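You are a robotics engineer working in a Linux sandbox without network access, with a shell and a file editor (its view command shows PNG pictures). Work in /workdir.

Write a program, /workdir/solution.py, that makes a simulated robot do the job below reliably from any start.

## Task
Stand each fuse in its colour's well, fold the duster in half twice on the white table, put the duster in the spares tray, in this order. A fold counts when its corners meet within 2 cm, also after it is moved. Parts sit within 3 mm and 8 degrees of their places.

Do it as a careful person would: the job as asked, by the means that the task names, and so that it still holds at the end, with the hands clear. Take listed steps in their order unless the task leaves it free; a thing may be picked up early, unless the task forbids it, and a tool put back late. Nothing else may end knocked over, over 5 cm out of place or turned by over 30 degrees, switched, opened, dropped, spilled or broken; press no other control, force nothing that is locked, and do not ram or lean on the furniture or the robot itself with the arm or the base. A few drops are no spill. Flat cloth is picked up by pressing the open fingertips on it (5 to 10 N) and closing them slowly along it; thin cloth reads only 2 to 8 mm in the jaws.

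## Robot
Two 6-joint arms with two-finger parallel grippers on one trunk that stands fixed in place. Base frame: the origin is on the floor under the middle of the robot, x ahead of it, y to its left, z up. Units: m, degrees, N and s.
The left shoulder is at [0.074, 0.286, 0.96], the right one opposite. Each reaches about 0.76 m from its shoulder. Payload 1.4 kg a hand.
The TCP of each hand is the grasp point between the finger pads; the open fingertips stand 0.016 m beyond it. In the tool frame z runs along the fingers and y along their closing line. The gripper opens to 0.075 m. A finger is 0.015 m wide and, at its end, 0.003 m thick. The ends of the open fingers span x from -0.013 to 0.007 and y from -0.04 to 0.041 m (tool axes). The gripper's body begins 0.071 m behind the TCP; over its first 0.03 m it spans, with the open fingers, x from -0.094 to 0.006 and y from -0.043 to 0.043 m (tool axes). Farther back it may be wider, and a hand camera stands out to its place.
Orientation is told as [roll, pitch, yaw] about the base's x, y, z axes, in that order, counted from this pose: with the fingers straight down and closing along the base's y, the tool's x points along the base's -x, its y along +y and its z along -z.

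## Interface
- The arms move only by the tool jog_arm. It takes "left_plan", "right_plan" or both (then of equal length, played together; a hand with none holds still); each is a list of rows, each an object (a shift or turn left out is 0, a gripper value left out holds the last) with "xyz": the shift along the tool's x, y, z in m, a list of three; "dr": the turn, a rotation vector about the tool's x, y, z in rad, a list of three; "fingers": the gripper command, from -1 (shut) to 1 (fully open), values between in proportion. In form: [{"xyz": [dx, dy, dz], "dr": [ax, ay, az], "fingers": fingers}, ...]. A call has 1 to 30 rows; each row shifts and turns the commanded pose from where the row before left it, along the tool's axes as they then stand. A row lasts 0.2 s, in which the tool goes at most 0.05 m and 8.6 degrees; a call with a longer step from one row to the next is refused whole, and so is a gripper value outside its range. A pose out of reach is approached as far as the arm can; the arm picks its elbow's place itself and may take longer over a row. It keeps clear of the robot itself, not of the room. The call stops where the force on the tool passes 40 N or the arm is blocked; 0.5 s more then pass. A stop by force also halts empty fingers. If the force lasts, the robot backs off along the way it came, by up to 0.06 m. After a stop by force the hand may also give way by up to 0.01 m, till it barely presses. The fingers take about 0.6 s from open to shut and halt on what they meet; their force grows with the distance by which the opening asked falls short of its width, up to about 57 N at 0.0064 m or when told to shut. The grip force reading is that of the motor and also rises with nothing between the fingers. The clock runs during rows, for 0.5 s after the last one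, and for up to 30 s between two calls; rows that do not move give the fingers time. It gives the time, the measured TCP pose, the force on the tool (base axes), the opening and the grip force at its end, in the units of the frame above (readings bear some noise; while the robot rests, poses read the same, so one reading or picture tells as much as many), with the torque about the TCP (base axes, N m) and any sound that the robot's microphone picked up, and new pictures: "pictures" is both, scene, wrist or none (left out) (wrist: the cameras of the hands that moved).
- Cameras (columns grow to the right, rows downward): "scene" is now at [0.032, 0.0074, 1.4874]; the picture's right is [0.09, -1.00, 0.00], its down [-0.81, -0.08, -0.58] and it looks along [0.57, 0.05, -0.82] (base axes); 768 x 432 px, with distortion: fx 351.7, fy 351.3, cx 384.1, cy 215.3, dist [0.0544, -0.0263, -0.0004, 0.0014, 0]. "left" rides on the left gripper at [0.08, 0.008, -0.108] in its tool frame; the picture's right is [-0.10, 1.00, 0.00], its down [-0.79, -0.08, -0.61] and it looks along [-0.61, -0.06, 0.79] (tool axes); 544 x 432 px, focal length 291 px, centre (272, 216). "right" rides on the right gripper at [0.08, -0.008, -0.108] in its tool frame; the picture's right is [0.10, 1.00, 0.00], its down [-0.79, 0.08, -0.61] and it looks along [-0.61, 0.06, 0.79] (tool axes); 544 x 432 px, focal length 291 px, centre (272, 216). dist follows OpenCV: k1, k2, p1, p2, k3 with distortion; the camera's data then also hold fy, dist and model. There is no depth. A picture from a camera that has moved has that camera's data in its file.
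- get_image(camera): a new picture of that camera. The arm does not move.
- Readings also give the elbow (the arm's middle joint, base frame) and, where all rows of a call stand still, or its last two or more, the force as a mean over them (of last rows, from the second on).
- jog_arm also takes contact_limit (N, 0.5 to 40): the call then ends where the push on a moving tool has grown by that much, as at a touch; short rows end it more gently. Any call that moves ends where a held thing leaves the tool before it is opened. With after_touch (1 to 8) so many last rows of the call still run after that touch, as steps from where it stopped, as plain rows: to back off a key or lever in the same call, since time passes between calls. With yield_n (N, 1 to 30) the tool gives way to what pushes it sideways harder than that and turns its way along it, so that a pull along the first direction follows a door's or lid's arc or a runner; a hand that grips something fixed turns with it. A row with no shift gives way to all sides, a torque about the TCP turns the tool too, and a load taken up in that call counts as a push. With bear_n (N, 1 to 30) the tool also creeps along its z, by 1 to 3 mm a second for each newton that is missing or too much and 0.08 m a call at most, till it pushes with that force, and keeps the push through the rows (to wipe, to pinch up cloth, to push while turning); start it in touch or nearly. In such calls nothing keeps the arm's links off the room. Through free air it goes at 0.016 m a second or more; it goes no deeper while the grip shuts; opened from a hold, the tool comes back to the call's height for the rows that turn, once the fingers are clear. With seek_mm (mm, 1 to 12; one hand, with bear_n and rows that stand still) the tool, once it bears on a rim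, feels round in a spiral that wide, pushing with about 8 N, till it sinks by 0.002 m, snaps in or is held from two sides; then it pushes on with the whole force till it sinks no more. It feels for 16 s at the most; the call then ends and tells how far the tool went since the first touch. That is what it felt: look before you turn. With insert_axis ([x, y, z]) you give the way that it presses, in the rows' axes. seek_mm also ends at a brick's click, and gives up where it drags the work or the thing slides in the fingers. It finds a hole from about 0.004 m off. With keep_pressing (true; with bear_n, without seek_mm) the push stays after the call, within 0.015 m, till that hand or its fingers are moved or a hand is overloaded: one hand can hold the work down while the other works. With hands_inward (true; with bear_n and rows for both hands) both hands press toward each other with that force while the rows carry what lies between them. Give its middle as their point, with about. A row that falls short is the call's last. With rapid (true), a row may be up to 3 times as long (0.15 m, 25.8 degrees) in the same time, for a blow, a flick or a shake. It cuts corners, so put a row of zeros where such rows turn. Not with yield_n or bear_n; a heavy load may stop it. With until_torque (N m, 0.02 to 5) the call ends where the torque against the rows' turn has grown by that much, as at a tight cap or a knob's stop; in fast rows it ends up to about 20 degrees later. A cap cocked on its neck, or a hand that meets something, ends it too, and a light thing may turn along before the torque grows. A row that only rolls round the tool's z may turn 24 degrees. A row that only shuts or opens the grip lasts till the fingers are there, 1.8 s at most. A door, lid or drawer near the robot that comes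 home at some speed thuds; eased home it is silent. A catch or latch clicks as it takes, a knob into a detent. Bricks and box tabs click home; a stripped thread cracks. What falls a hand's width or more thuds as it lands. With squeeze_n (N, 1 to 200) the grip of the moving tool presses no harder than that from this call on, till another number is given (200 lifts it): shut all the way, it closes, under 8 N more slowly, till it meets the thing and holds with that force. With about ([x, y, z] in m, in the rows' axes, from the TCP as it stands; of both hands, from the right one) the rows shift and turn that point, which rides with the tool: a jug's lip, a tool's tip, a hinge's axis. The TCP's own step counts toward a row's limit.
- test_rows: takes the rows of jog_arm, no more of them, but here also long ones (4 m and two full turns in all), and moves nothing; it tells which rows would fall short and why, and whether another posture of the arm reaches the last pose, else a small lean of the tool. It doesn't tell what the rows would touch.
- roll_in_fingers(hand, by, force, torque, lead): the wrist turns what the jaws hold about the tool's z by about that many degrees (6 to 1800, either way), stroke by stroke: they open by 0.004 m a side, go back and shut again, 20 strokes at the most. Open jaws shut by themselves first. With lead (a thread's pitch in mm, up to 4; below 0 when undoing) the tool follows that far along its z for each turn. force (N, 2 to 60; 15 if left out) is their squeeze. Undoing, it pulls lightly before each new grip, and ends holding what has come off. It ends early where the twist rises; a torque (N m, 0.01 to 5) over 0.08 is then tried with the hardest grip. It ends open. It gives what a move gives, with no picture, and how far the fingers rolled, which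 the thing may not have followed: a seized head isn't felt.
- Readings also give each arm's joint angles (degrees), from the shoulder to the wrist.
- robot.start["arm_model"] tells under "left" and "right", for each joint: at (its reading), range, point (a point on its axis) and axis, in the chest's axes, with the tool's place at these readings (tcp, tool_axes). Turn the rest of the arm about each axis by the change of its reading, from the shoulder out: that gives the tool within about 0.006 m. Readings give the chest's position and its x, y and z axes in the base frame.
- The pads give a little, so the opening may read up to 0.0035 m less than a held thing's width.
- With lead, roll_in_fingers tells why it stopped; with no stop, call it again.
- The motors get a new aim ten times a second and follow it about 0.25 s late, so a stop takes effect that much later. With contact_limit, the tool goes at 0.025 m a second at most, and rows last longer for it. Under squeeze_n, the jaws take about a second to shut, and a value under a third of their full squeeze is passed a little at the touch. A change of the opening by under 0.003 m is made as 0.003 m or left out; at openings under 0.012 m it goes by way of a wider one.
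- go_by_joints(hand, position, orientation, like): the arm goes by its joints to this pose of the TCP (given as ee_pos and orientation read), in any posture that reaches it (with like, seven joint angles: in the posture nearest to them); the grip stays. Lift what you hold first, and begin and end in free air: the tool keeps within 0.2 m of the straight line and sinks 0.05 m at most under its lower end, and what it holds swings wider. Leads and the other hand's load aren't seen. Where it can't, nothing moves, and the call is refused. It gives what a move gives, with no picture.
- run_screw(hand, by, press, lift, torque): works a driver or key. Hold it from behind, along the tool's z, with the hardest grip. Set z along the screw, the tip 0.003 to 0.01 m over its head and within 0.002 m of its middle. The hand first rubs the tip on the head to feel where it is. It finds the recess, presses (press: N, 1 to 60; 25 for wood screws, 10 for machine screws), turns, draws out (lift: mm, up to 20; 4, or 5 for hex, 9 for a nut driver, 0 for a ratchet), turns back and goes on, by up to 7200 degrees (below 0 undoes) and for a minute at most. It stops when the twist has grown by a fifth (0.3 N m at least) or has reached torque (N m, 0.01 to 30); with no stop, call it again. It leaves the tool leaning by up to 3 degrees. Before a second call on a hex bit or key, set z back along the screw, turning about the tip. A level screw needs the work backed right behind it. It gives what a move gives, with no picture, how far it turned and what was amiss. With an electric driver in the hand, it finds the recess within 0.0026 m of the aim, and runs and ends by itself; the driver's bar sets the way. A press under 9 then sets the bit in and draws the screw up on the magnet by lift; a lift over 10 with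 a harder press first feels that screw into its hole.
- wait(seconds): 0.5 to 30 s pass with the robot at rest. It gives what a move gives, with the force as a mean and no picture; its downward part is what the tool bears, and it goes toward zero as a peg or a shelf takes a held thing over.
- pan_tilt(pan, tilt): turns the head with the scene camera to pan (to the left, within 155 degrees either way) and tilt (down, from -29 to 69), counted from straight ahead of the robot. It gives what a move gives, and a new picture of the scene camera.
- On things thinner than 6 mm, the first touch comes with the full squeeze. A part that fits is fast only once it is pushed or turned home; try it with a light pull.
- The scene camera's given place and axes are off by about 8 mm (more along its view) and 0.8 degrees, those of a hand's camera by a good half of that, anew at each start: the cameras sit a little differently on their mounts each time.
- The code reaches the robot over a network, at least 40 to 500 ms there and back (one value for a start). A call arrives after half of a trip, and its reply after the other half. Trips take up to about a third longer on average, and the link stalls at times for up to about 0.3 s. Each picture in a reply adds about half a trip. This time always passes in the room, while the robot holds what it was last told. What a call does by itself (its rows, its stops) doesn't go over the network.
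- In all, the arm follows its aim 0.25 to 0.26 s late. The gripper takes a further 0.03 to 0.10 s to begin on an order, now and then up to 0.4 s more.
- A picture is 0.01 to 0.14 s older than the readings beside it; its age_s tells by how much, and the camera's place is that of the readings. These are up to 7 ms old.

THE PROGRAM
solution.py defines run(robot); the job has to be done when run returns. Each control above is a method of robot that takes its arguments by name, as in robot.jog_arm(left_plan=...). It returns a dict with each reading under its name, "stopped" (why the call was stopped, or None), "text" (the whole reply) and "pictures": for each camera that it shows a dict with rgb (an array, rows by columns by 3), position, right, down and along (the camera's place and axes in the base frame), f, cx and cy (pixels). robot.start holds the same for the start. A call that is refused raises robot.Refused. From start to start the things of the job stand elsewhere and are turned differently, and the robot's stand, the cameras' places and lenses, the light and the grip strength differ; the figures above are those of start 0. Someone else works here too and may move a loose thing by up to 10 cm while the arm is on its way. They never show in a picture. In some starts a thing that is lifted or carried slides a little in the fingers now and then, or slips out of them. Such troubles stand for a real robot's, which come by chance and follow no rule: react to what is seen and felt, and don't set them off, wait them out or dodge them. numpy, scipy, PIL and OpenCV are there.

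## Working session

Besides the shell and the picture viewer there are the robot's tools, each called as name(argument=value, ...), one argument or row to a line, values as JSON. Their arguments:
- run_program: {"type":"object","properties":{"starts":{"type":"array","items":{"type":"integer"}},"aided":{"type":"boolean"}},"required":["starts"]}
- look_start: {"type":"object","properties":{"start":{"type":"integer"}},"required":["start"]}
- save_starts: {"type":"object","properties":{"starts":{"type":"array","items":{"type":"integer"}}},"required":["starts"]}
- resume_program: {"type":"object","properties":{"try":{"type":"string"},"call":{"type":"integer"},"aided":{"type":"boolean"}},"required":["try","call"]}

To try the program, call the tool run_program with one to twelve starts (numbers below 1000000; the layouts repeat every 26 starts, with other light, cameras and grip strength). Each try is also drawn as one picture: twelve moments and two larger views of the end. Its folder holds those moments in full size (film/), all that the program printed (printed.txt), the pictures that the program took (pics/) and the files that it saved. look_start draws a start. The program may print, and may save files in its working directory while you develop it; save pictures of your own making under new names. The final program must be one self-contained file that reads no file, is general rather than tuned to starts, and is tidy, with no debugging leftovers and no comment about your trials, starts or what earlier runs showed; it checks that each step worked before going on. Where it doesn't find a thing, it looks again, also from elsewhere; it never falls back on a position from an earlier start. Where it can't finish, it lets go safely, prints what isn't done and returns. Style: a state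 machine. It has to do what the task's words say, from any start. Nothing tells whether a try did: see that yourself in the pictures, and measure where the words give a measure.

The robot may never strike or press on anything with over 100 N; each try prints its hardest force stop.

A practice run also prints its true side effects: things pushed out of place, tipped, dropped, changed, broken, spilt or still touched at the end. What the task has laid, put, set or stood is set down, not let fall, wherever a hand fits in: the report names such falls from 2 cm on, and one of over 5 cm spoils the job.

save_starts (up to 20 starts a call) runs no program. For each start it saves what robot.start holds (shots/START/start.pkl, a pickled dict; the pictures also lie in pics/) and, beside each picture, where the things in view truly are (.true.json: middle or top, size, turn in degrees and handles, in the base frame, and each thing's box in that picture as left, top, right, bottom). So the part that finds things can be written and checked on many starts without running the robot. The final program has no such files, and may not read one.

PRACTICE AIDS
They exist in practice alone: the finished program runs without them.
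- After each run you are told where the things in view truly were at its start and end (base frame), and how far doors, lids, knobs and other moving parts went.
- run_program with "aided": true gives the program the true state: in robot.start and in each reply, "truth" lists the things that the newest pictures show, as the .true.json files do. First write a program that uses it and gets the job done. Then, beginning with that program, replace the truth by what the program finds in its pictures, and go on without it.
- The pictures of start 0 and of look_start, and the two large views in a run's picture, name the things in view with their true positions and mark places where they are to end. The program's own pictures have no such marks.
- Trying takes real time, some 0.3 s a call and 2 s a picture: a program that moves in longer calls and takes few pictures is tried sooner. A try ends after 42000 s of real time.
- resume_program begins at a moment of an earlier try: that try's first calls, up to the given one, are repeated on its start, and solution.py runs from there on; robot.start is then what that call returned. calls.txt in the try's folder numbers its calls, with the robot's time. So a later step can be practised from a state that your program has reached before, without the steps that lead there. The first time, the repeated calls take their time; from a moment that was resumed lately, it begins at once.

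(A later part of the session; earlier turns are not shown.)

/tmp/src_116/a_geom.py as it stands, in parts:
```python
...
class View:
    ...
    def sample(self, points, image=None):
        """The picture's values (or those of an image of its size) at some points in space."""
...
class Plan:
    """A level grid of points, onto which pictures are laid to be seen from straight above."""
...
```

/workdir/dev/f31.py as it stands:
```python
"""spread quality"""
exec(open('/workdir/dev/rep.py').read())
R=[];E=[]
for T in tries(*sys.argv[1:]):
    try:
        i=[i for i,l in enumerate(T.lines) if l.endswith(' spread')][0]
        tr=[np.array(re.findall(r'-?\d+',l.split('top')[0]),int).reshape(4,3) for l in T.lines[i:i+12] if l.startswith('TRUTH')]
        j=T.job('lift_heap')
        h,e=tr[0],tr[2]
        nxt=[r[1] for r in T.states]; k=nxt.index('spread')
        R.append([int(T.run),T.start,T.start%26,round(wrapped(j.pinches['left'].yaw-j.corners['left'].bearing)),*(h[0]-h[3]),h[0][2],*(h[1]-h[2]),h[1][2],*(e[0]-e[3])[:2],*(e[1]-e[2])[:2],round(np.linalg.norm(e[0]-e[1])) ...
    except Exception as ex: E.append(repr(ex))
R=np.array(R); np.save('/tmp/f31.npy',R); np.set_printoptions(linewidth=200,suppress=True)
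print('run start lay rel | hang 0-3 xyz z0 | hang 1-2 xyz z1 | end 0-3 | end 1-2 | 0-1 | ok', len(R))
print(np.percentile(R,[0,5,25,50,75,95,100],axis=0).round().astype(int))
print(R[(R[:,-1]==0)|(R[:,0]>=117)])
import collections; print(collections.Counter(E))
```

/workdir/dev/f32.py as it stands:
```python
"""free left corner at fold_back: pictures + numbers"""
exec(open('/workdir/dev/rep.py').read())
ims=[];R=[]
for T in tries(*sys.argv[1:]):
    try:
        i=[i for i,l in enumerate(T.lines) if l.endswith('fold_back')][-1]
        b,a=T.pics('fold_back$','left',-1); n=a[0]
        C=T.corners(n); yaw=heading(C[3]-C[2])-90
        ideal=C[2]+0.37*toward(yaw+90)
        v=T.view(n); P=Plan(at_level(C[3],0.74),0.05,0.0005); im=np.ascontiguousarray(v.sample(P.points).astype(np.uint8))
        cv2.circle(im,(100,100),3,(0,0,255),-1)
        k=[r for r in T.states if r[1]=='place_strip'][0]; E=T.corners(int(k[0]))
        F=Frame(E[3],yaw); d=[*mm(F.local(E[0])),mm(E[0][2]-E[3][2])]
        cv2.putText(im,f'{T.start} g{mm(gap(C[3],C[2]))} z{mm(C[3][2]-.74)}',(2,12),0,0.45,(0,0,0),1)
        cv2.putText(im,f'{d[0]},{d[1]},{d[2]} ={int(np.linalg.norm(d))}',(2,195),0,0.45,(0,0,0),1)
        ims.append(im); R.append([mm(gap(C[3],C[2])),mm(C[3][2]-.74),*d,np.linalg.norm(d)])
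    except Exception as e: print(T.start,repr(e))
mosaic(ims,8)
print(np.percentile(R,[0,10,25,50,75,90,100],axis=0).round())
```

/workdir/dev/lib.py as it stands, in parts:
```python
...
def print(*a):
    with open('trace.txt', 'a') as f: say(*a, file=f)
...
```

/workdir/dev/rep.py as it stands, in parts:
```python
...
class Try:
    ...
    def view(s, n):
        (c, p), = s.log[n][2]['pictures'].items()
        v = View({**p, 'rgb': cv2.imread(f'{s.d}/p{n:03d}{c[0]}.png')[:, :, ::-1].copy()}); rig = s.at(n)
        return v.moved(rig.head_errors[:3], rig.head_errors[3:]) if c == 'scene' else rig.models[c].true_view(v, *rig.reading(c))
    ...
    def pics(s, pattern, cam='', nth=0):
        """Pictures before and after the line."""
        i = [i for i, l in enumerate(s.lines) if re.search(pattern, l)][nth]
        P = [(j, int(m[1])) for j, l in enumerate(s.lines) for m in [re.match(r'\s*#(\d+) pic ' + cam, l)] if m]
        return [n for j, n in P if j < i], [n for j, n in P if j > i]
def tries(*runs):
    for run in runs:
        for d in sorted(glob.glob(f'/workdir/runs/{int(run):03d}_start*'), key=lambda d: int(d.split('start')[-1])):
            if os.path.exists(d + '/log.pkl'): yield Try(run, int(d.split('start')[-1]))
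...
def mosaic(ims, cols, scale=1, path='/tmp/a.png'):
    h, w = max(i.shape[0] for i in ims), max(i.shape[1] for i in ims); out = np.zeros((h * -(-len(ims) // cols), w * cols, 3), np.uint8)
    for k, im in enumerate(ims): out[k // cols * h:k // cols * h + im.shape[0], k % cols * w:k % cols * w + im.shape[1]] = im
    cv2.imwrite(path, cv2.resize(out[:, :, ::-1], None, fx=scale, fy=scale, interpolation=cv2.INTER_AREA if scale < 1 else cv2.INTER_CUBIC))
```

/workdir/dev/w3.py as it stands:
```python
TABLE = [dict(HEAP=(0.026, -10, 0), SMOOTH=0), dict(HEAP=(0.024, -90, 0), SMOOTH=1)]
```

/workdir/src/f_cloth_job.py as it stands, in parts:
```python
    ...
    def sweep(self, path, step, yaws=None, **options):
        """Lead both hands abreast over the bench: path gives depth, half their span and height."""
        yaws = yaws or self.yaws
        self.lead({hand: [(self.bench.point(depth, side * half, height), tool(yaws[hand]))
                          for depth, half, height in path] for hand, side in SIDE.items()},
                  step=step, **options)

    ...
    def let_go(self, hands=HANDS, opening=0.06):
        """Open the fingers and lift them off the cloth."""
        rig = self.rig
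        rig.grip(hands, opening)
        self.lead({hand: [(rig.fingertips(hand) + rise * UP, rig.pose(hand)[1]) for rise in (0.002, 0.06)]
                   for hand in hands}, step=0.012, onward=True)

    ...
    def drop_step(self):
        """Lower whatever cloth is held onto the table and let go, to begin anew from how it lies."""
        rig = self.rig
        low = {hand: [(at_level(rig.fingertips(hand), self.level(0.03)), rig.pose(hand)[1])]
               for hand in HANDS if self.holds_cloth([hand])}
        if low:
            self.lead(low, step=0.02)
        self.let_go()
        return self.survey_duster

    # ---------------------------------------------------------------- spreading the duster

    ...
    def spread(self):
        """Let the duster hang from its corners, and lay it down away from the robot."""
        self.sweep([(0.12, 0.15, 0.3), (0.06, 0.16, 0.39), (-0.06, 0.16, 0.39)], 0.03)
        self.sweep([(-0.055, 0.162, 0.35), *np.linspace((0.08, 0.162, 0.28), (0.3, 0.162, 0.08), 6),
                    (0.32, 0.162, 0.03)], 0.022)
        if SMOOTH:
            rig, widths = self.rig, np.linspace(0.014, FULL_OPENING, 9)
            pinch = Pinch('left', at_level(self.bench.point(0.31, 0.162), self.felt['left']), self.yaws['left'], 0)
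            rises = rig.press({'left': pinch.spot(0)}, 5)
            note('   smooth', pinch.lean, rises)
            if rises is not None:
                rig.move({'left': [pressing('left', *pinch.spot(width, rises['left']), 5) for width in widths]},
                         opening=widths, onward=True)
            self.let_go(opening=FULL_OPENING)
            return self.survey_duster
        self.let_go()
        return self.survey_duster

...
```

View /tmp/a.png

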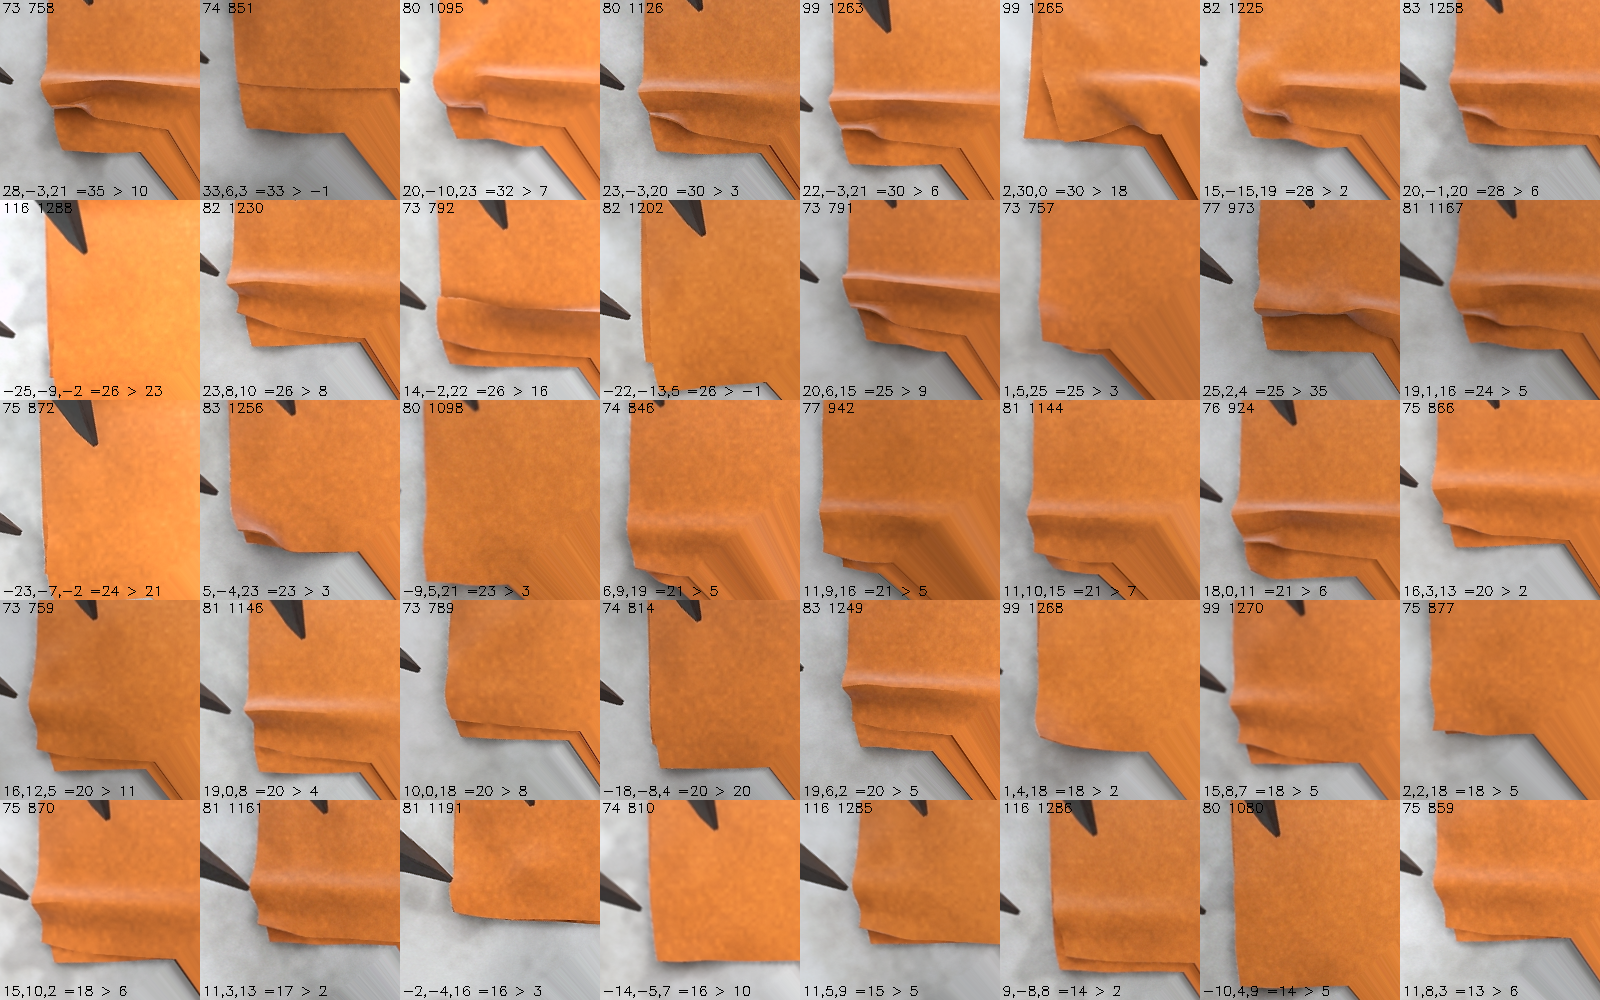

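```bash
cd /workdir && cat > /tmp/e.py <<'E'
import re
p='/workdir/src/f_cloth_job.py'; s=open(p).read()
a=s.index("        self.sweep([(0.12, 0.15, 0.3), (0.06, 0.16, 0.39), (-0.06"); b=s.index("        self.let_go()\n        return self.survey_duster\n\n    # ---------------------------------------------------------------------- the first fold")
s=s[:a]+"""        self.sweep([(0.12, 0.15, 0.3), (0.06, HALF - 0.002, 0.39), (-0.06, HALF - 0.002, 0.39)], 0.03)
        self.sweep([(-0.055, HALF, 0.35), *np.linspace((0.08, HALF, 0.28), (0.3, HALF, 0.08), 6),
                    (0.32, HALF, 0.03)], 0.022)
"""+s[b:]
open(p,'w').write(s)
E
python /tmp/e.py; echo "TABLE = [dict(HEAP=(0.033, -10, 0), HALF=0.169), dict(HEAP=(0.042, -90, 0), HALF=0.156)]" > dev/w3.py; python dev/build.py extra=w1,w3 stop=place_strip; V=1 python dev/mock.py 3 c | tail -2
python - <<'E'
import glob,collections
c=collections.Counter()
for f in glob.glob('/workdir/runs/*/states.txt'):
    r=int(f.split('/')[-2][:3])
    if r<72 or r>116: continue
    s=[l.split(None,2)[1] for l in open(f)]
    if 'spread' in s: c[(s[:s.index('spread')].count('pinch_heap'),s.count('spread'))]+=1
print(c)
E
```

```text
2107 lines
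Not done: stand the fuses in their wells; fold the duster twice; put the duster in the tray
time 4.849701881408691
Counter({(1, 1): 127, (2, 1): 2, (1, 2): 1})
```

run_program(
  starts=[1305,1357,1319,1301,1304,1318,1330,1331,1332,1338,1340,1344],
  aided=true,
)

```text
start 1305: the program ran to its end; ended at 191 s after 104 calls; force stops 0; side effects: none; picture: runs/119_start1305/film.png
truly, at the start (base frame, m): green spare fuse middle [0.278, -0.343, 0.769], turned -86.0 degrees; red spare fuse middle [0.401, -0.155, 0.769], turned -119.0 degrees; blue spare fuse middle [0.302, -0.462, 0.769], turned -82.0 degrees; yellow spare fuse middle [0.286, -0.249, 0.769], turned -69.0 degrees; white spare fuse middle [0.277, -0.414, 0.769], turned -82.0 degrees; duster middle [0.454, 0.16, 0.762], its own corners [[0.396, 0.248, 0.741], [0.374, 0.119, 0.768], [0.433, 0.059, 0.741], [0.563, 0.277, 0.741]], 29% lying open; white table top [0.508, -0.048, 0.74], turned -84.0 degrees; spares tray top [0.534, -0.346, 0.744], turned -84.0 degrees; spares tray middle [0.503, -0.35, 0.755], turned -84.0 degrees
truly, at the end (base frame, m): green spare fuse middle [0.278, -0.343, 0.769], turned -86.0 degrees; red spare fuse middle [0.401, -0.155, 0.769], turned -119.0 degrees; blue spare fuse middle [0.302, -0.462, 0.769], turned -82.0 degrees; yellow spare fuse middle [0.286, -0.249, 0.769], turned -69.0 degrees; white spare fuse middle [0.277, -0.414, 0.769], turned -82.0 degrees; duster middle [0.405, 0.187, 0.742], its own corners [[0.341, 0.377, 0.754], [0.297, 0.013, 0.75], [0.291, 0.011, 0.741], [0.341, 0.377, 0.752]], 52% lying open; white table top [0.508, -0.048, 0.74], turned -84.0 degrees; spares tray top [0.534, -0.346, 0.744], turned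 -84.0 degrees; spares tray middle [0.503, -0.35, 0.755], turned -84.0 degrees
Not done: stand the fuses in their wells; fold the duster twice; put the duster in the tray

start 1357: the program ran to its end; ended at 186 s after 94 calls; force stops 0; side effects: none; picture: runs/119_start1357/film.png
truly, at the start (base frame, m): green spare fuse middle [0.278, -0.343, 0.769], turned -86.0 degrees; red spare fuse middle [0.401, -0.155, 0.769], turned -119.0 degrees; blue spare fuse middle [0.302, -0.462, 0.769], turned -82.0 degrees; yellow spare fuse middle [0.286, -0.249, 0.769], turned -69.0 degrees; white spare fuse middle [0.277, -0.414, 0.769], turned -82.0 degrees; duster middle [0.454, 0.16, 0.762], its own corners [[0.396, 0.248, 0.741], [0.374, 0.119, 0.768], [0.433, 0.059, 0.741], [0.563, 0.277, 0.741]], 29% lying open; white table top [0.508, -0.048, 0.74], turned -84.0 degrees; spares tray top [0.534, -0.346, 0.744], turned -84.0 degrees; spares tray middle [0.503, -0.35, 0.755], turned -84.0 degrees
truly, at the end (base frame, m): green spare fuse middle [0.278, -0.343, 0.769], turned -86.0 degrees; red spare fuse middle [0.401, -0.155, 0.769], turned -119.0 degrees; blue spare fuse middle [0.302, -0.462, 0.769], turned -82.0 degrees; yellow spare fuse middle [0.286, -0.249, 0.769], turned -69.0 degrees; white spare fuse middle [0.277, -0.414, 0.769], turned -82.0 degrees; duster middle [0.394, 0.184, 0.742], its own corners [[0.325, 0.373, 0.751], [0.289, 0.009, 0.751], [0.283, 0.007, 0.741], [0.325, 0.379, 0.741]], 51% lying open; white table top [0.508, -0.048, 0.74], turned -84.0 degrees; spares tray top [0.534, -0.346, 0.744], turned -84.0 degrees; spares tray middle [0.503, -0.35, 0.755], turned -84.0 degrees
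Not done: stand the fuses in their wells; fold the duster twice; put the duster in the tray

start 1319: the program ran to its end; ended at 211 s after 94 calls; force stops 0; side effects: none; picture: runs/119_start1319/film.png
truly, at the start (base frame, m): green spare fuse middle [0.291, -0.306, 0.769], turned -87.0 degrees; red spare fuse middle [0.353, -0.138, 0.769], turned -96.0 degrees; blue spare fuse middle [0.422, -0.507, 0.769], turned -84.0 degrees; yellow spare fuse middle [0.283, -0.181, 0.769], turned -100.0 degrees; white spare fuse middle [0.318, -0.396, 0.769], turned -75.0 degrees; duster middle [0.466, 0.179, 0.762], its own corners [[0.406, 0.265, 0.741], [0.388, 0.136, 0.768], [0.448, 0.077, 0.741], [0.573, 0.298, 0.741]], 29% lying open; white table top [0.525, -0.028, 0.74], turned -83.0 degrees; spares tray top [0.558, -0.326, 0.744], turned -83.0 degrees; spares tray middle [0.528, -0.33, 0.755], turned -83.0 degrees
truly, at the end (base frame, m): green spare fuse middle [0.291, -0.306, 0.769], turned -87.0 degrees; red spare fuse middle [0.353, -0.138, 0.769], turned -96.0 degrees; blue spare fuse middle [0.422, -0.507, 0.769], turned -84.0 degrees; yellow spare fuse middle [0.283, -0.181, 0.769], turned -100.0 degrees; white spare fuse middle [0.318, -0.396, 0.769], turned -75.0 degrees; duster middle [0.43, 0.201, 0.742], its own corners [[0.381, 0.393, 0.763], [0.313, 0.036, 0.751], [0.309, 0.031, 0.741], [0.373, 0.39, 0.741]], 51% lying open; white table top [0.525, -0.028, 0.74], turned -83.0 degrees; spares tray top [0.558, -0.326, 0.744], turned -83.0 degrees; spares tray middle [0.528, -0.33, 0.755], turned -83.0 degrees
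Not done: stand the fuses in their wells; fold the duster twice; put the duster in the tray

start 1301: the program ran to its end; ended at 220 s after 84 calls; force stops 0; side effects: none; picture: runs/119_start1301/film.png
truly, at the start (base frame, m): green spare fuse middle [0.306, -0.33, 0.769], turned -76.0 degrees; red spare fuse middle [0.301, -0.127, 0.769], turned -52.0 degrees; blue spare fuse middle [0.342, -0.467, 0.769], turned -68.0 degrees; yellow spare fuse middle [0.304, -0.233, 0.769], turned -93.0 degrees; white spare fuse middle [0.323, -0.42, 0.769], turned -92.0 degrees; duster middle [0.469, 0.184, 0.762], its own corners [[0.407, 0.269, 0.741], [0.392, 0.139, 0.768], [0.453, 0.082, 0.741], [0.573, 0.306, 0.741]], 29% lying open; white table top [0.533, -0.021, 0.74], turned -81.0 degrees; spares tray top [0.574, -0.318, 0.744], turned -81.0 degrees; spares tray middle [0.544, -0.323, 0.755], turned -81.0 degrees
truly, at the end (base frame, m): green spare fuse middle [0.306, -0.33, 0.769], turned -76.0 degrees; red spare fuse middle [0.301, -0.127, 0.769], turned -52.0 degrees; blue spare fuse middle [0.342, -0.467, 0.769], turned -68.0 degrees; yellow spare fuse middle [0.304, -0.233, 0.769], turned -93.0 degrees; white spare fuse middle [0.323, -0.42, 0.769], turned -92.0 degrees; duster middle [0.488, 0.262, 0.745], its own corners [[0.65, 0.147, 0.752], [0.394, 0.084, 0.742], [0.385, 0.35, 0.741], [0.571, 0.454, 0.745]], 71% lying open; white table top [0.533, -0.021, 0.74], turned -81.0 degrees; spares tray top [0.574, -0.318, 0.744], turned -81.0 degrees; spares tray middle [0.544, -0.323, 0.755], turned -81.0 degrees
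Not done: stand the fuses in their wells; fold the duster twice; put the duster in the tray

start 1304: the program ran to its end; ended at 181 s after 84 calls; force stops 0; side effects: none; picture: runs/119_start1304/film.png
truly, at the start (base frame, m): green spare fuse middle [0.323, -0.283, 0.769], turned -110.0 degrees; red spare fuse middle [0.284, -0.19, 0.769], turned -66.0 degrees; blue spare fuse middle [0.373, -0.461, 0.769], turned -56.0 degrees; yellow spare fuse middle [0.292, -0.111, 0.769], turned -104.0 degrees; white spare fuse middle [0.33, -0.337, 0.769], turned -80.0 degrees; duster middle [0.428, 0.215, 0.762], its own corners [[0.36, 0.296, 0.741], [0.353, 0.166, 0.768], [0.418, 0.112, 0.741], [0.524, 0.343, 0.741]], 29% lying open; white table top [0.504, 0.014, 0.74], turned -78.0 degrees; spares tray top [0.563, -0.28, 0.744], turned -78.0 degrees; spares tray middle [0.532, -0.286, 0.755], turned -78.0 degrees
truly, at the end (base frame, m): green spare fuse middle [0.323, -0.283, 0.769], turned -110.0 degrees; red spare fuse middle [0.284, -0.19, 0.769], turned -66.0 degrees; blue spare fuse middle [0.373, -0.461, 0.769], turned -56.0 degrees; yellow spare fuse middle [0.292, -0.111, 0.769], turned -104.0 degrees; white spare fuse middle [0.33, -0.337, 0.769], turned -80.0 degrees; duster middle [0.561, 0.249, 0.749], its own corners [[0.62, 0.389, 0.77], [0.636, 0.129, 0.747], [0.356, 0.12, 0.741], [0.533, 0.327, 0.741]], 52% lying open; white table top [0.504, 0.014, 0.74], turned -78.0 degrees; spares tray top [0.563, -0.28, 0.744], turned -78.0 degrees; spares tray middle [0.532, -0.286, 0.755], turned -78.0 degrees
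Not done: stand the fuses in their wells; fold the duster twice; put the duster in the tray

start 1318: the program ran to its end; ended at 145 s after 79 calls; force stops 0; side effects: none; picture: runs/119_start1318/film.png
truly, at the start (base frame, m): green spare fuse middle [0.299, -0.283, 0.769], turned -80.0 degrees; red spare fuse middle [0.252, -0.119, 0.769], turned -88.0 degrees; blue spare fuse middle [0.326, -0.393, 0.769], turned -78.0 degrees; yellow spare fuse middle [0.278, -0.201, 0.769], turned -99.0 degrees; white spare fuse middle [0.311, -0.342, 0.769], turned -83.0 degrees; duster middle [0.422, 0.238, 0.762], its own corners [[0.356, 0.319, 0.741], [0.347, 0.189, 0.768], [0.411, 0.135, 0.741], [0.52, 0.364, 0.741]], 29% lying open; white table top [0.496, 0.036, 0.74], turned -79.0 degrees; spares tray top [0.551, -0.259, 0.744], turned -79.0 degrees; spares tray middle [0.521, -0.265, 0.755], turned -79.0 degrees
truly, at the end (base frame, m): green spare fuse middle [0.299, -0.283, 0.769], turned -80.0 degrees; red spare fuse middle [0.252, -0.119, 0.769], turned -88.0 degrees; blue spare fuse middle [0.326, -0.393, 0.769], turned -78.0 degrees; yellow spare fuse middle [0.278, -0.201, 0.769], turned -99.0 degrees; white spare fuse middle [0.311, -0.342, 0.769], turned -83.0 degrees; duster middle [0.4, 0.175, 0.742], its own corners [[0.32, 0.362, 0.743], [0.305, -0.005, 0.749], [0.301, -0.008, 0.741], [0.321, 0.365, 0.741]], 52% lying open; white table top [0.496, 0.036, 0.74], turned -79.0 degrees; spares tray top [0.551, -0.259, 0.744], turned -79.0 degrees; spares tray middle [0.521, -0.265, 0.755], turned -79.0 degrees
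Not done: stand the fuses in their wells; fold the duster twice; put the duster in the tray

start 1330: the program ran to its end; ended at 194 s after 107 calls; force stops 0; side effects: none; picture: runs/119_start1330/film.png
truly, at the start (base frame, m): green spare fuse middle [0.323, -0.283, 0.769], turned -110.0 degrees; red spare fuse middle [0.284, -0.19, 0.769], turned -66.0 degrees; blue spare fuse middle [0.373, -0.461, 0.769], turned -56.0 degrees; yellow spare fuse middle [0.292, -0.111, 0.769], turned -104.0 degrees; white spare fuse middle [0.33, -0.337, 0.769], turned -80.0 degrees; duster middle [0.428, 0.215, 0.762], its own corners [[0.36, 0.296, 0.741], [0.353, 0.166, 0.768], [0.418, 0.112, 0.741], [0.524, 0.343, 0.741]], 29% lying open; white table top [0.504, 0.014, 0.74], turned -78.0 degrees; spares tray top [0.563, -0.28, 0.744], turned -78.0 degrees; spares tray middle [0.532, -0.286, 0.755], turned -78.0 degrees
truly, at the end (base frame, m): green spare fuse middle [0.323, -0.283, 0.769], turned -110.0 degrees; red spare fuse middle [0.284, -0.19, 0.769], turned -66.0 degrees; blue spare fuse middle [0.373, -0.461, 0.769], turned -56.0 degrees; yellow spare fuse middle [0.292, -0.111, 0.769], turned -104.0 degrees; white spare fuse middle [0.33, -0.337, 0.769], turned -80.0 degrees; duster middle [0.391, 0.181, 0.742], its own corners [[0.321, 0.371, 0.747], [0.288, 0.007, 0.754], [0.283, 0.003, 0.741], [0.321, 0.374, 0.741]], 51% lying open; white table top [0.504, 0.014, 0.74], turned -78.0 degrees; spares tray top [0.563, -0.28, 0.744], turned -78.0 degrees; spares tray middle [0.532, -0.286, 0.755], turned -78.0 degrees
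Not done: stand the fuses in their wells; fold the duster twice; put the duster in the tray

start 1331: the program ran to its end; ended at 159 s after 79 calls; force stops 0; side effects: none; picture: runs/119_start1331/film.png
truly, at the start (base frame, m): green spare fuse middle [0.278, -0.343, 0.769], turned -86.0 degrees; red spare fuse middle [0.401, -0.155, 0.769], turned -119.0 degrees; blue spare fuse middle [0.302, -0.462, 0.769], turned -82.0 degrees; yellow spare fuse middle [0.286, -0.249, 0.769], turned -69.0 degrees; white spare fuse middle [0.277, -0.414, 0.769], turned -82.0 degrees; duster middle [0.454, 0.16, 0.762], its own corners [[0.396, 0.248, 0.741], [0.374, 0.119, 0.768], [0.433, 0.059, 0.741], [0.563, 0.277, 0.741]], 29% lying open; white table top [0.508, -0.048, 0.74], turned -84.0 degrees; spares tray top [0.534, -0.346, 0.744], turned -84.0 degrees; spares tray middle [0.503, -0.35, 0.755], turned -84.0 degrees
truly, at the end (base frame, m): green spare fuse middle [0.278, -0.343, 0.769], turned -86.0 degrees; red spare fuse middle [0.401, -0.155, 0.769], turned -119.0 degrees; blue spare fuse middle [0.302, -0.462, 0.769], turned -82.0 degrees; yellow spare fuse middle [0.286, -0.249, 0.769], turned -69.0 degrees; white spare fuse middle [0.277, -0.414, 0.769], turned -82.0 degrees; duster middle [0.417, 0.176, 0.742], its own corners [[0.343, 0.363, 0.757], [0.318, -0.003, 0.749], [0.313, -0.005, 0.741], [0.343, 0.364, 0.741]], 52% lying open; white table top [0.508, -0.048, 0.74], turned -84.0 degrees; spares tray top [0.534, -0.346, 0.744], turned -84.0 degrees; spares tray middle [0.503, -0.35, 0.755], turned -84.0 degrees
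Not done: stand the fuses in their wells; fold the duster twice; put the duster in the tray

start 1332: the program ran to its end; ended at 190 s after 79 calls; force stops 0; side effects: none; picture: runs/119_start1332/film.png
truly, at the start (base frame, m): green spare fuse middle [0.244, -0.33, 0.769], turned -75.0 degrees; red spare fuse middle [0.279, -0.18, 0.769], turned -113.0 degrees; blue spare fuse middle [0.249, -0.452, 0.769], turned -67.0 degrees; yellow spare fuse middle [0.251, -0.22, 0.769], turned -80.0 degrees; white spare fuse middle [0.25, -0.405, 0.769], turned -85.0 degrees; duster middle [0.451, 0.155, 0.762], its own corners [[0.396, 0.244, 0.741], [0.37, 0.117, 0.768], [0.426, 0.054, 0.741], [0.565, 0.267, 0.741]], 29% lying open; white table top [0.497, -0.055, 0.74], turned -86.0 degrees; spares tray top [0.511, -0.355, 0.744], turned -86.0 degrees; spares tray middle [0.48, -0.357, 0.755], turned -86.0 degrees
truly, at the end (base frame, m): green spare fuse middle [0.244, -0.33, 0.769], turned -75.0 degrees; red spare fuse middle [0.279, -0.18, 0.769], turned -113.0 degrees; blue spare fuse middle [0.249, -0.452, 0.769], turned -67.0 degrees; yellow spare fuse middle [0.251, -0.22, 0.769], turned -80.0 degrees; white spare fuse middle [0.25, -0.405, 0.769], turned -85.0 degrees; duster middle [0.422, 0.173, 0.742], its own corners [[0.36, 0.368, 0.748], [0.31, 0.002, 0.749], [0.306, -0.001, 0.741], [0.361, 0.366, 0.741]], 52% lying open; white table top [0.497, -0.055, 0.74], turned -86.0 degrees; spares tray top [0.511, -0.355, 0.744], turned -86.0 degrees; spares tray middle [0.48, -0.357, 0.755], turned -86.0 degrees
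Not done: stand the fuses in their wells; fold the duster twice; put the duster in the tray

start 1338: the program ran to its end; ended at 182 s after 80 calls; force stops 0; side effects: none; picture: runs/119_start1338/film.png
truly, at the start (base frame, m): green spare fuse middle [0.278, -0.248, 0.769], turned -93.0 degrees; red spare fuse middle [0.289, -0.133, 0.769], turned -97.0 degrees; blue spare fuse middle [0.327, -0.425, 0.769], turned -71.0 degrees; yellow spare fuse middle [0.294, -0.201, 0.769], turned -89.0 degrees; white spare fuse middle [0.289, -0.311, 0.769], turned -88.0 degrees; duster middle [0.431, 0.251, 0.762], its own corners [[0.367, 0.334, 0.741], [0.355, 0.205, 0.768], [0.417, 0.148, 0.741], [0.533, 0.374, 0.741]], 29% lying open; white table top [0.499, 0.047, 0.74], turned -80.0 degrees; spares tray top [0.545, -0.249, 0.744], turned -80.0 degrees; spares tray middle [0.514, -0.254, 0.755], turned -80.0 degrees
truly, at the end (base frame, m): green spare fuse middle [0.278, -0.248, 0.769], turned -93.0 degrees; red spare fuse middle [0.289, -0.133, 0.769], turned -97.0 degrees; blue spare fuse middle [0.327, -0.425, 0.769], turned -71.0 degrees; yellow spare fuse middle [0.294, -0.201, 0.769], turned -89.0 degrees; white spare fuse middle [0.289, -0.311, 0.769], turned -88.0 degrees; duster middle [0.484, 0.18, 0.742], its own corners [[0.427, 0.37, 0.752], [0.377, 0.01, 0.752], [0.373, 0.003, 0.741], [0.415, 0.371, 0.741]], 51% lying open; white table top [0.499, 0.047, 0.74], turned -80.0 degrees; spares tray top [0.545, -0.249, 0.744], turned -80.0 degrees; spares tray middle [0.514, -0.254, 0.755], turned -80.0 degrees
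Not done: stand the fuses in their wells; fold the duster twice; put the duster in the tray

start 1340: the program ran to its end; ended at 157 s after 82 calls; force stops 0; side effects: none; picture: runs/119_start1340/film.png
truly, at the start (base frame, m): green spare fuse middle [0.334, -0.312, 0.769], turned -83.0 degrees; red spare fuse middle [0.346, -0.11, 0.769], turned -68.0 degrees; blue spare fuse middle [0.347, -0.473, 0.769], turned -62.0 degrees; yellow spare fuse middle [0.302, -0.183, 0.769], turned -58.0 degrees; white spare fuse middle [0.328, -0.248, 0.769], turned -64.0 degrees; duster middle [0.449, 0.201, 0.762], its own corners [[0.383, 0.283, 0.741], [0.373, 0.154, 0.768], [0.437, 0.098, 0.741], [0.548, 0.327, 0.741]], 29% lying open; white table top [0.521, -0.001, 0.74], turned -79.0 degrees; spares tray top [0.574, -0.296, 0.744], turned -79.0 degrees; spares tray middle [0.543, -0.302, 0.755], turned -79.0 degrees
truly, at the end (base frame, m): green spare fuse middle [0.334, -0.312, 0.769], turned -83.0 degrees; red spare fuse middle [0.346, -0.11, 0.769], turned -68.0 degrees; blue spare fuse middle [0.347, -0.473, 0.769], turned -62.0 degrees; yellow spare fuse middle [0.302, -0.183, 0.769], turned -58.0 degrees; white spare fuse middle [0.328, -0.248, 0.769], turned -64.0 degrees; duster middle [0.448, 0.197, 0.742], its own corners [[0.406, 0.39, 0.744], [0.325, 0.035, 0.751], [0.322, 0.032, 0.741], [0.4, 0.393, 0.741]], 51% lying open; white table top [0.521, -0.001, 0.74], turned -79.0 degrees; spares tray top [0.574, -0.296, 0.744], turned -79.0 degrees; spares tray middle [0.543, -0.302, 0.755], turned -79.0 degrees
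Not done: stand the fuses in their wells; fold the duster twice; put the duster in the tray

start 1344: the program ran to its end; ended at 236 s after 107 calls; force stops 0; side effects: none; picture: runs/119_start1344/film.png
truly, at the start (base frame, m): green spare fuse middle [0.299, -0.283, 0.769], turned -80.0 degrees; red spare fuse middle [0.252, -0.119, 0.769], turned -88.0 degrees; blue spare fuse middle [0.326, -0.393, 0.769], turned -78.0 degrees; yellow spare fuse middle [0.278, -0.201, 0.769], turned -99.0 degrees; white spare fuse middle [0.311, -0.342, 0.769], turned -83.0 degrees; duster middle [0.422, 0.238, 0.762], its own corners [[0.356, 0.319, 0.741], [0.347, 0.189, 0.768], [0.411, 0.135, 0.741], [0.52, 0.364, 0.741]], 29% lying open; white table top [0.496, 0.036, 0.74], turned -79.0 degrees; spares tray top [0.551, -0.259, 0.744], turned -79.0 degrees; spares tray middle [0.521, -0.265, 0.755], turned -79.0 degrees
truly, at the end (base frame, m): green spare fuse middle [0.299, -0.283, 0.769], turned -80.0 degrees; red spare fuse middle [0.252, -0.119, 0.769], turned -88.0 degrees; blue spare fuse middle [0.326, -0.393, 0.769], turned -78.0 degrees; yellow spare fuse middle [0.278, -0.201, 0.769], turned -99.0 degrees; white spare fuse middle [0.311, -0.342, 0.769], turned -83.0 degrees; duster middle [0.425, 0.156, 0.742], its own corners [[0.365, 0.35, 0.75], [0.313, -0.01, 0.753], [0.307, -0.018, 0.741], [0.364, 0.351, 0.741]], 51% lying open; white table top [0.496, 0.036, 0.74], turned -79.0 degrees; spares tray top [0.551, -0.259, 0.744], turned -79.0 degrees; spares tray middle [0.521, -0.265, 0.755], turned -79.0 degrees
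Not done: stand the fuses in their wells; fold the duster twice; put the duster in the tray
```

```bash
cd /workdir && R=$(ls runs | tail -1 | cut -c1-3) && python dev/f31.py $R | tail -13; python dev/f32.py $R; cp /tmp/a.png /tmp/b.png; cat > dev/f34.py <<'E'
"""top views after the first spreading"""
exec(open('/workdir/dev/rep.py').read())
ims=[]
for T in tries(*sys.argv[1:]):
    try: n=T.pics(' spread$','scene',0)[1][0]
    except IndexError: continue
    im=np.ascontiguousarray(T.view(n).sample(Plan([0.5,0.19,0.74],0.25,0.002).points).astype(np.uint8).transpose(1,0,2)[::-1,::-1])
    cv2.putText(im,f'{T.start}',(5,15),0,0.5,(0,0,255),1); ims.append(im)
mosaic(ims,6)
E
python dev/f34.py $R
```

```text
[[ 119 1301    1  -87  -62 -227 -200  191  -44 -144  220  384 -168 -247  171 -163  245    0]
 [ 119 1304    4  -10  -25    3 -333   86  -63   18 -297  117 -274  -23 -297  -25  343    0]
 [ 119 1305    5  -93  -53    5 -337   62  -61    9 -298  106 -373  -16 -328  -14  370    1]
 [ 119 1318   18  -10  -77    5 -329   85  -35   23 -315   94 -372   16 -341   13  370    1]
 [ 119 1319   19  -90  -83   -4 -317   70  -84   19 -273  143 -365   -8 -271  -21  370    1]
 [ 119 1330    4  -90  -69   66 -304   82  -66   33 -313   85 -317   52 -363   -6  368    1]
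 [ 119 1331    5  -90  -83    8 -321   62  -50  -10 -295  107 -370    3 -362  -11  371    1]
 [ 119 1332    6  -90  -78    9 -323   66  -68   -2 -281  124 -370   -9 -320  -13  370    1]
 [ 119 1338   12  -90  -48   57 -319   80  -60   41 -319   78 -355   62 -362   19  369    1]
 [ 119 1340   14  -90  -61   29 -306   78  -67   28 -268  133 -367  -23 -260  -26  370    1]
 [ 119 1344   18  -90  -69   54 -310   79  -68   36 -313  102 -367   31 -364   25  370    1]
 [ 119 1357    5  -10  -32   18 -345   72  -40    7 -302  101 -366   21 -368  -21  371    1]]
Counter()
1301 IndexError('list index out of range')
1304 IndexError('list index out of range')
[[363.   1.  -1.  -6.   2.   2.]
 [367.   1.  -1.  -3.   2.   4.]
 [367.   1.   0.  -3.   4.   7.]
 [370.   1.   0.  -1.   8.   8.]
 [372.   5.   5.   0.  11.  15.]
 [374.  12.   7.   2.  17.  17.]
 [375.  13.  12.   4.  22.  23.]]
```

View /tmp/a.png

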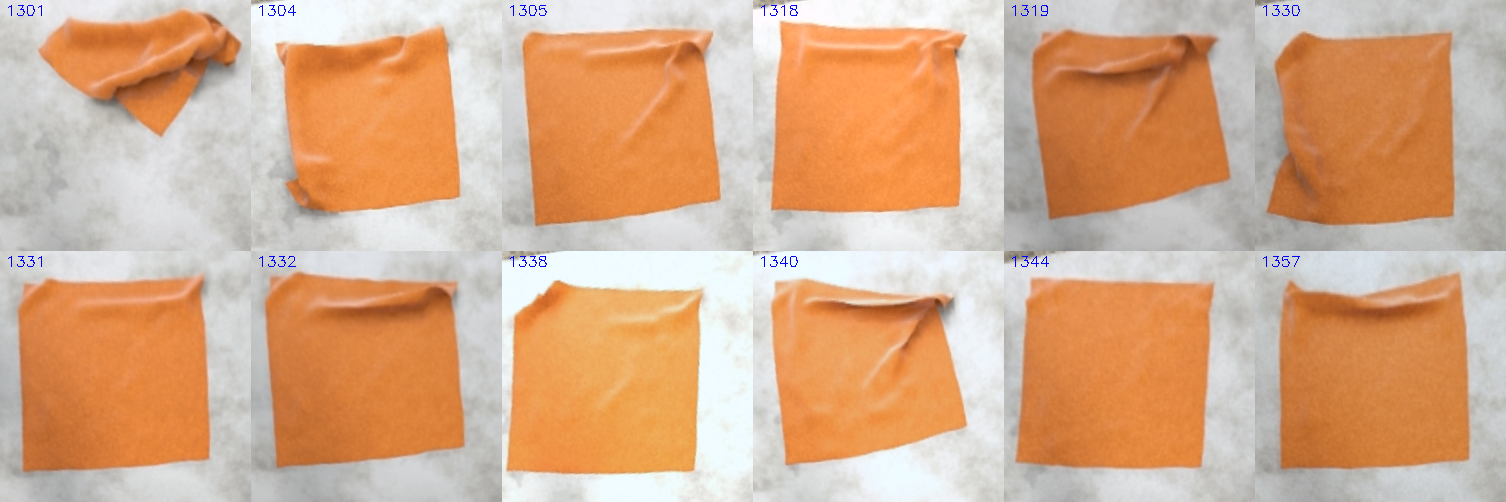

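View /tmp/b.png

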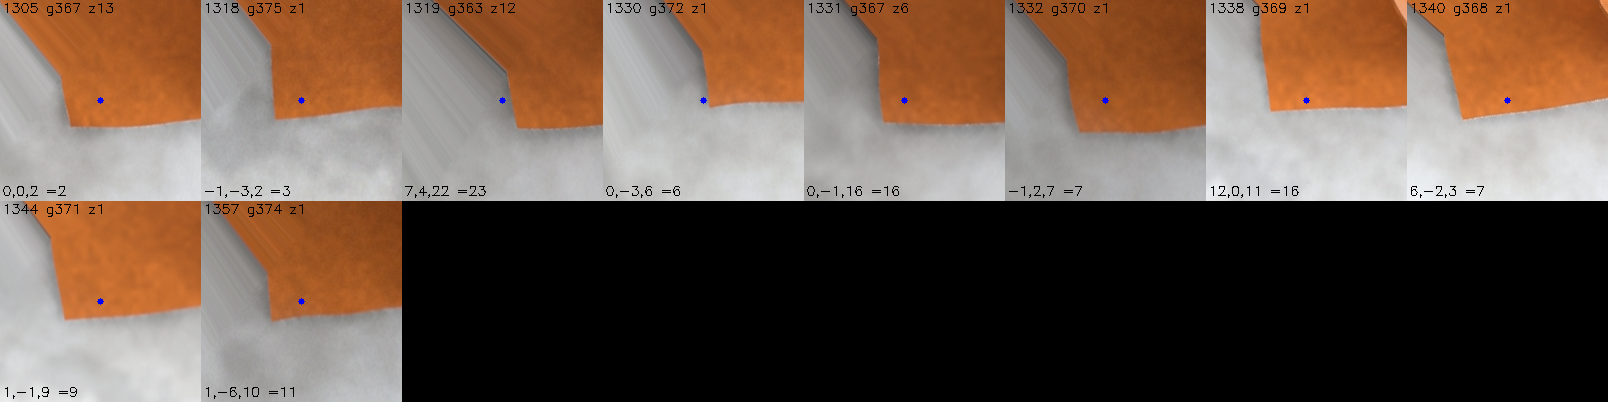

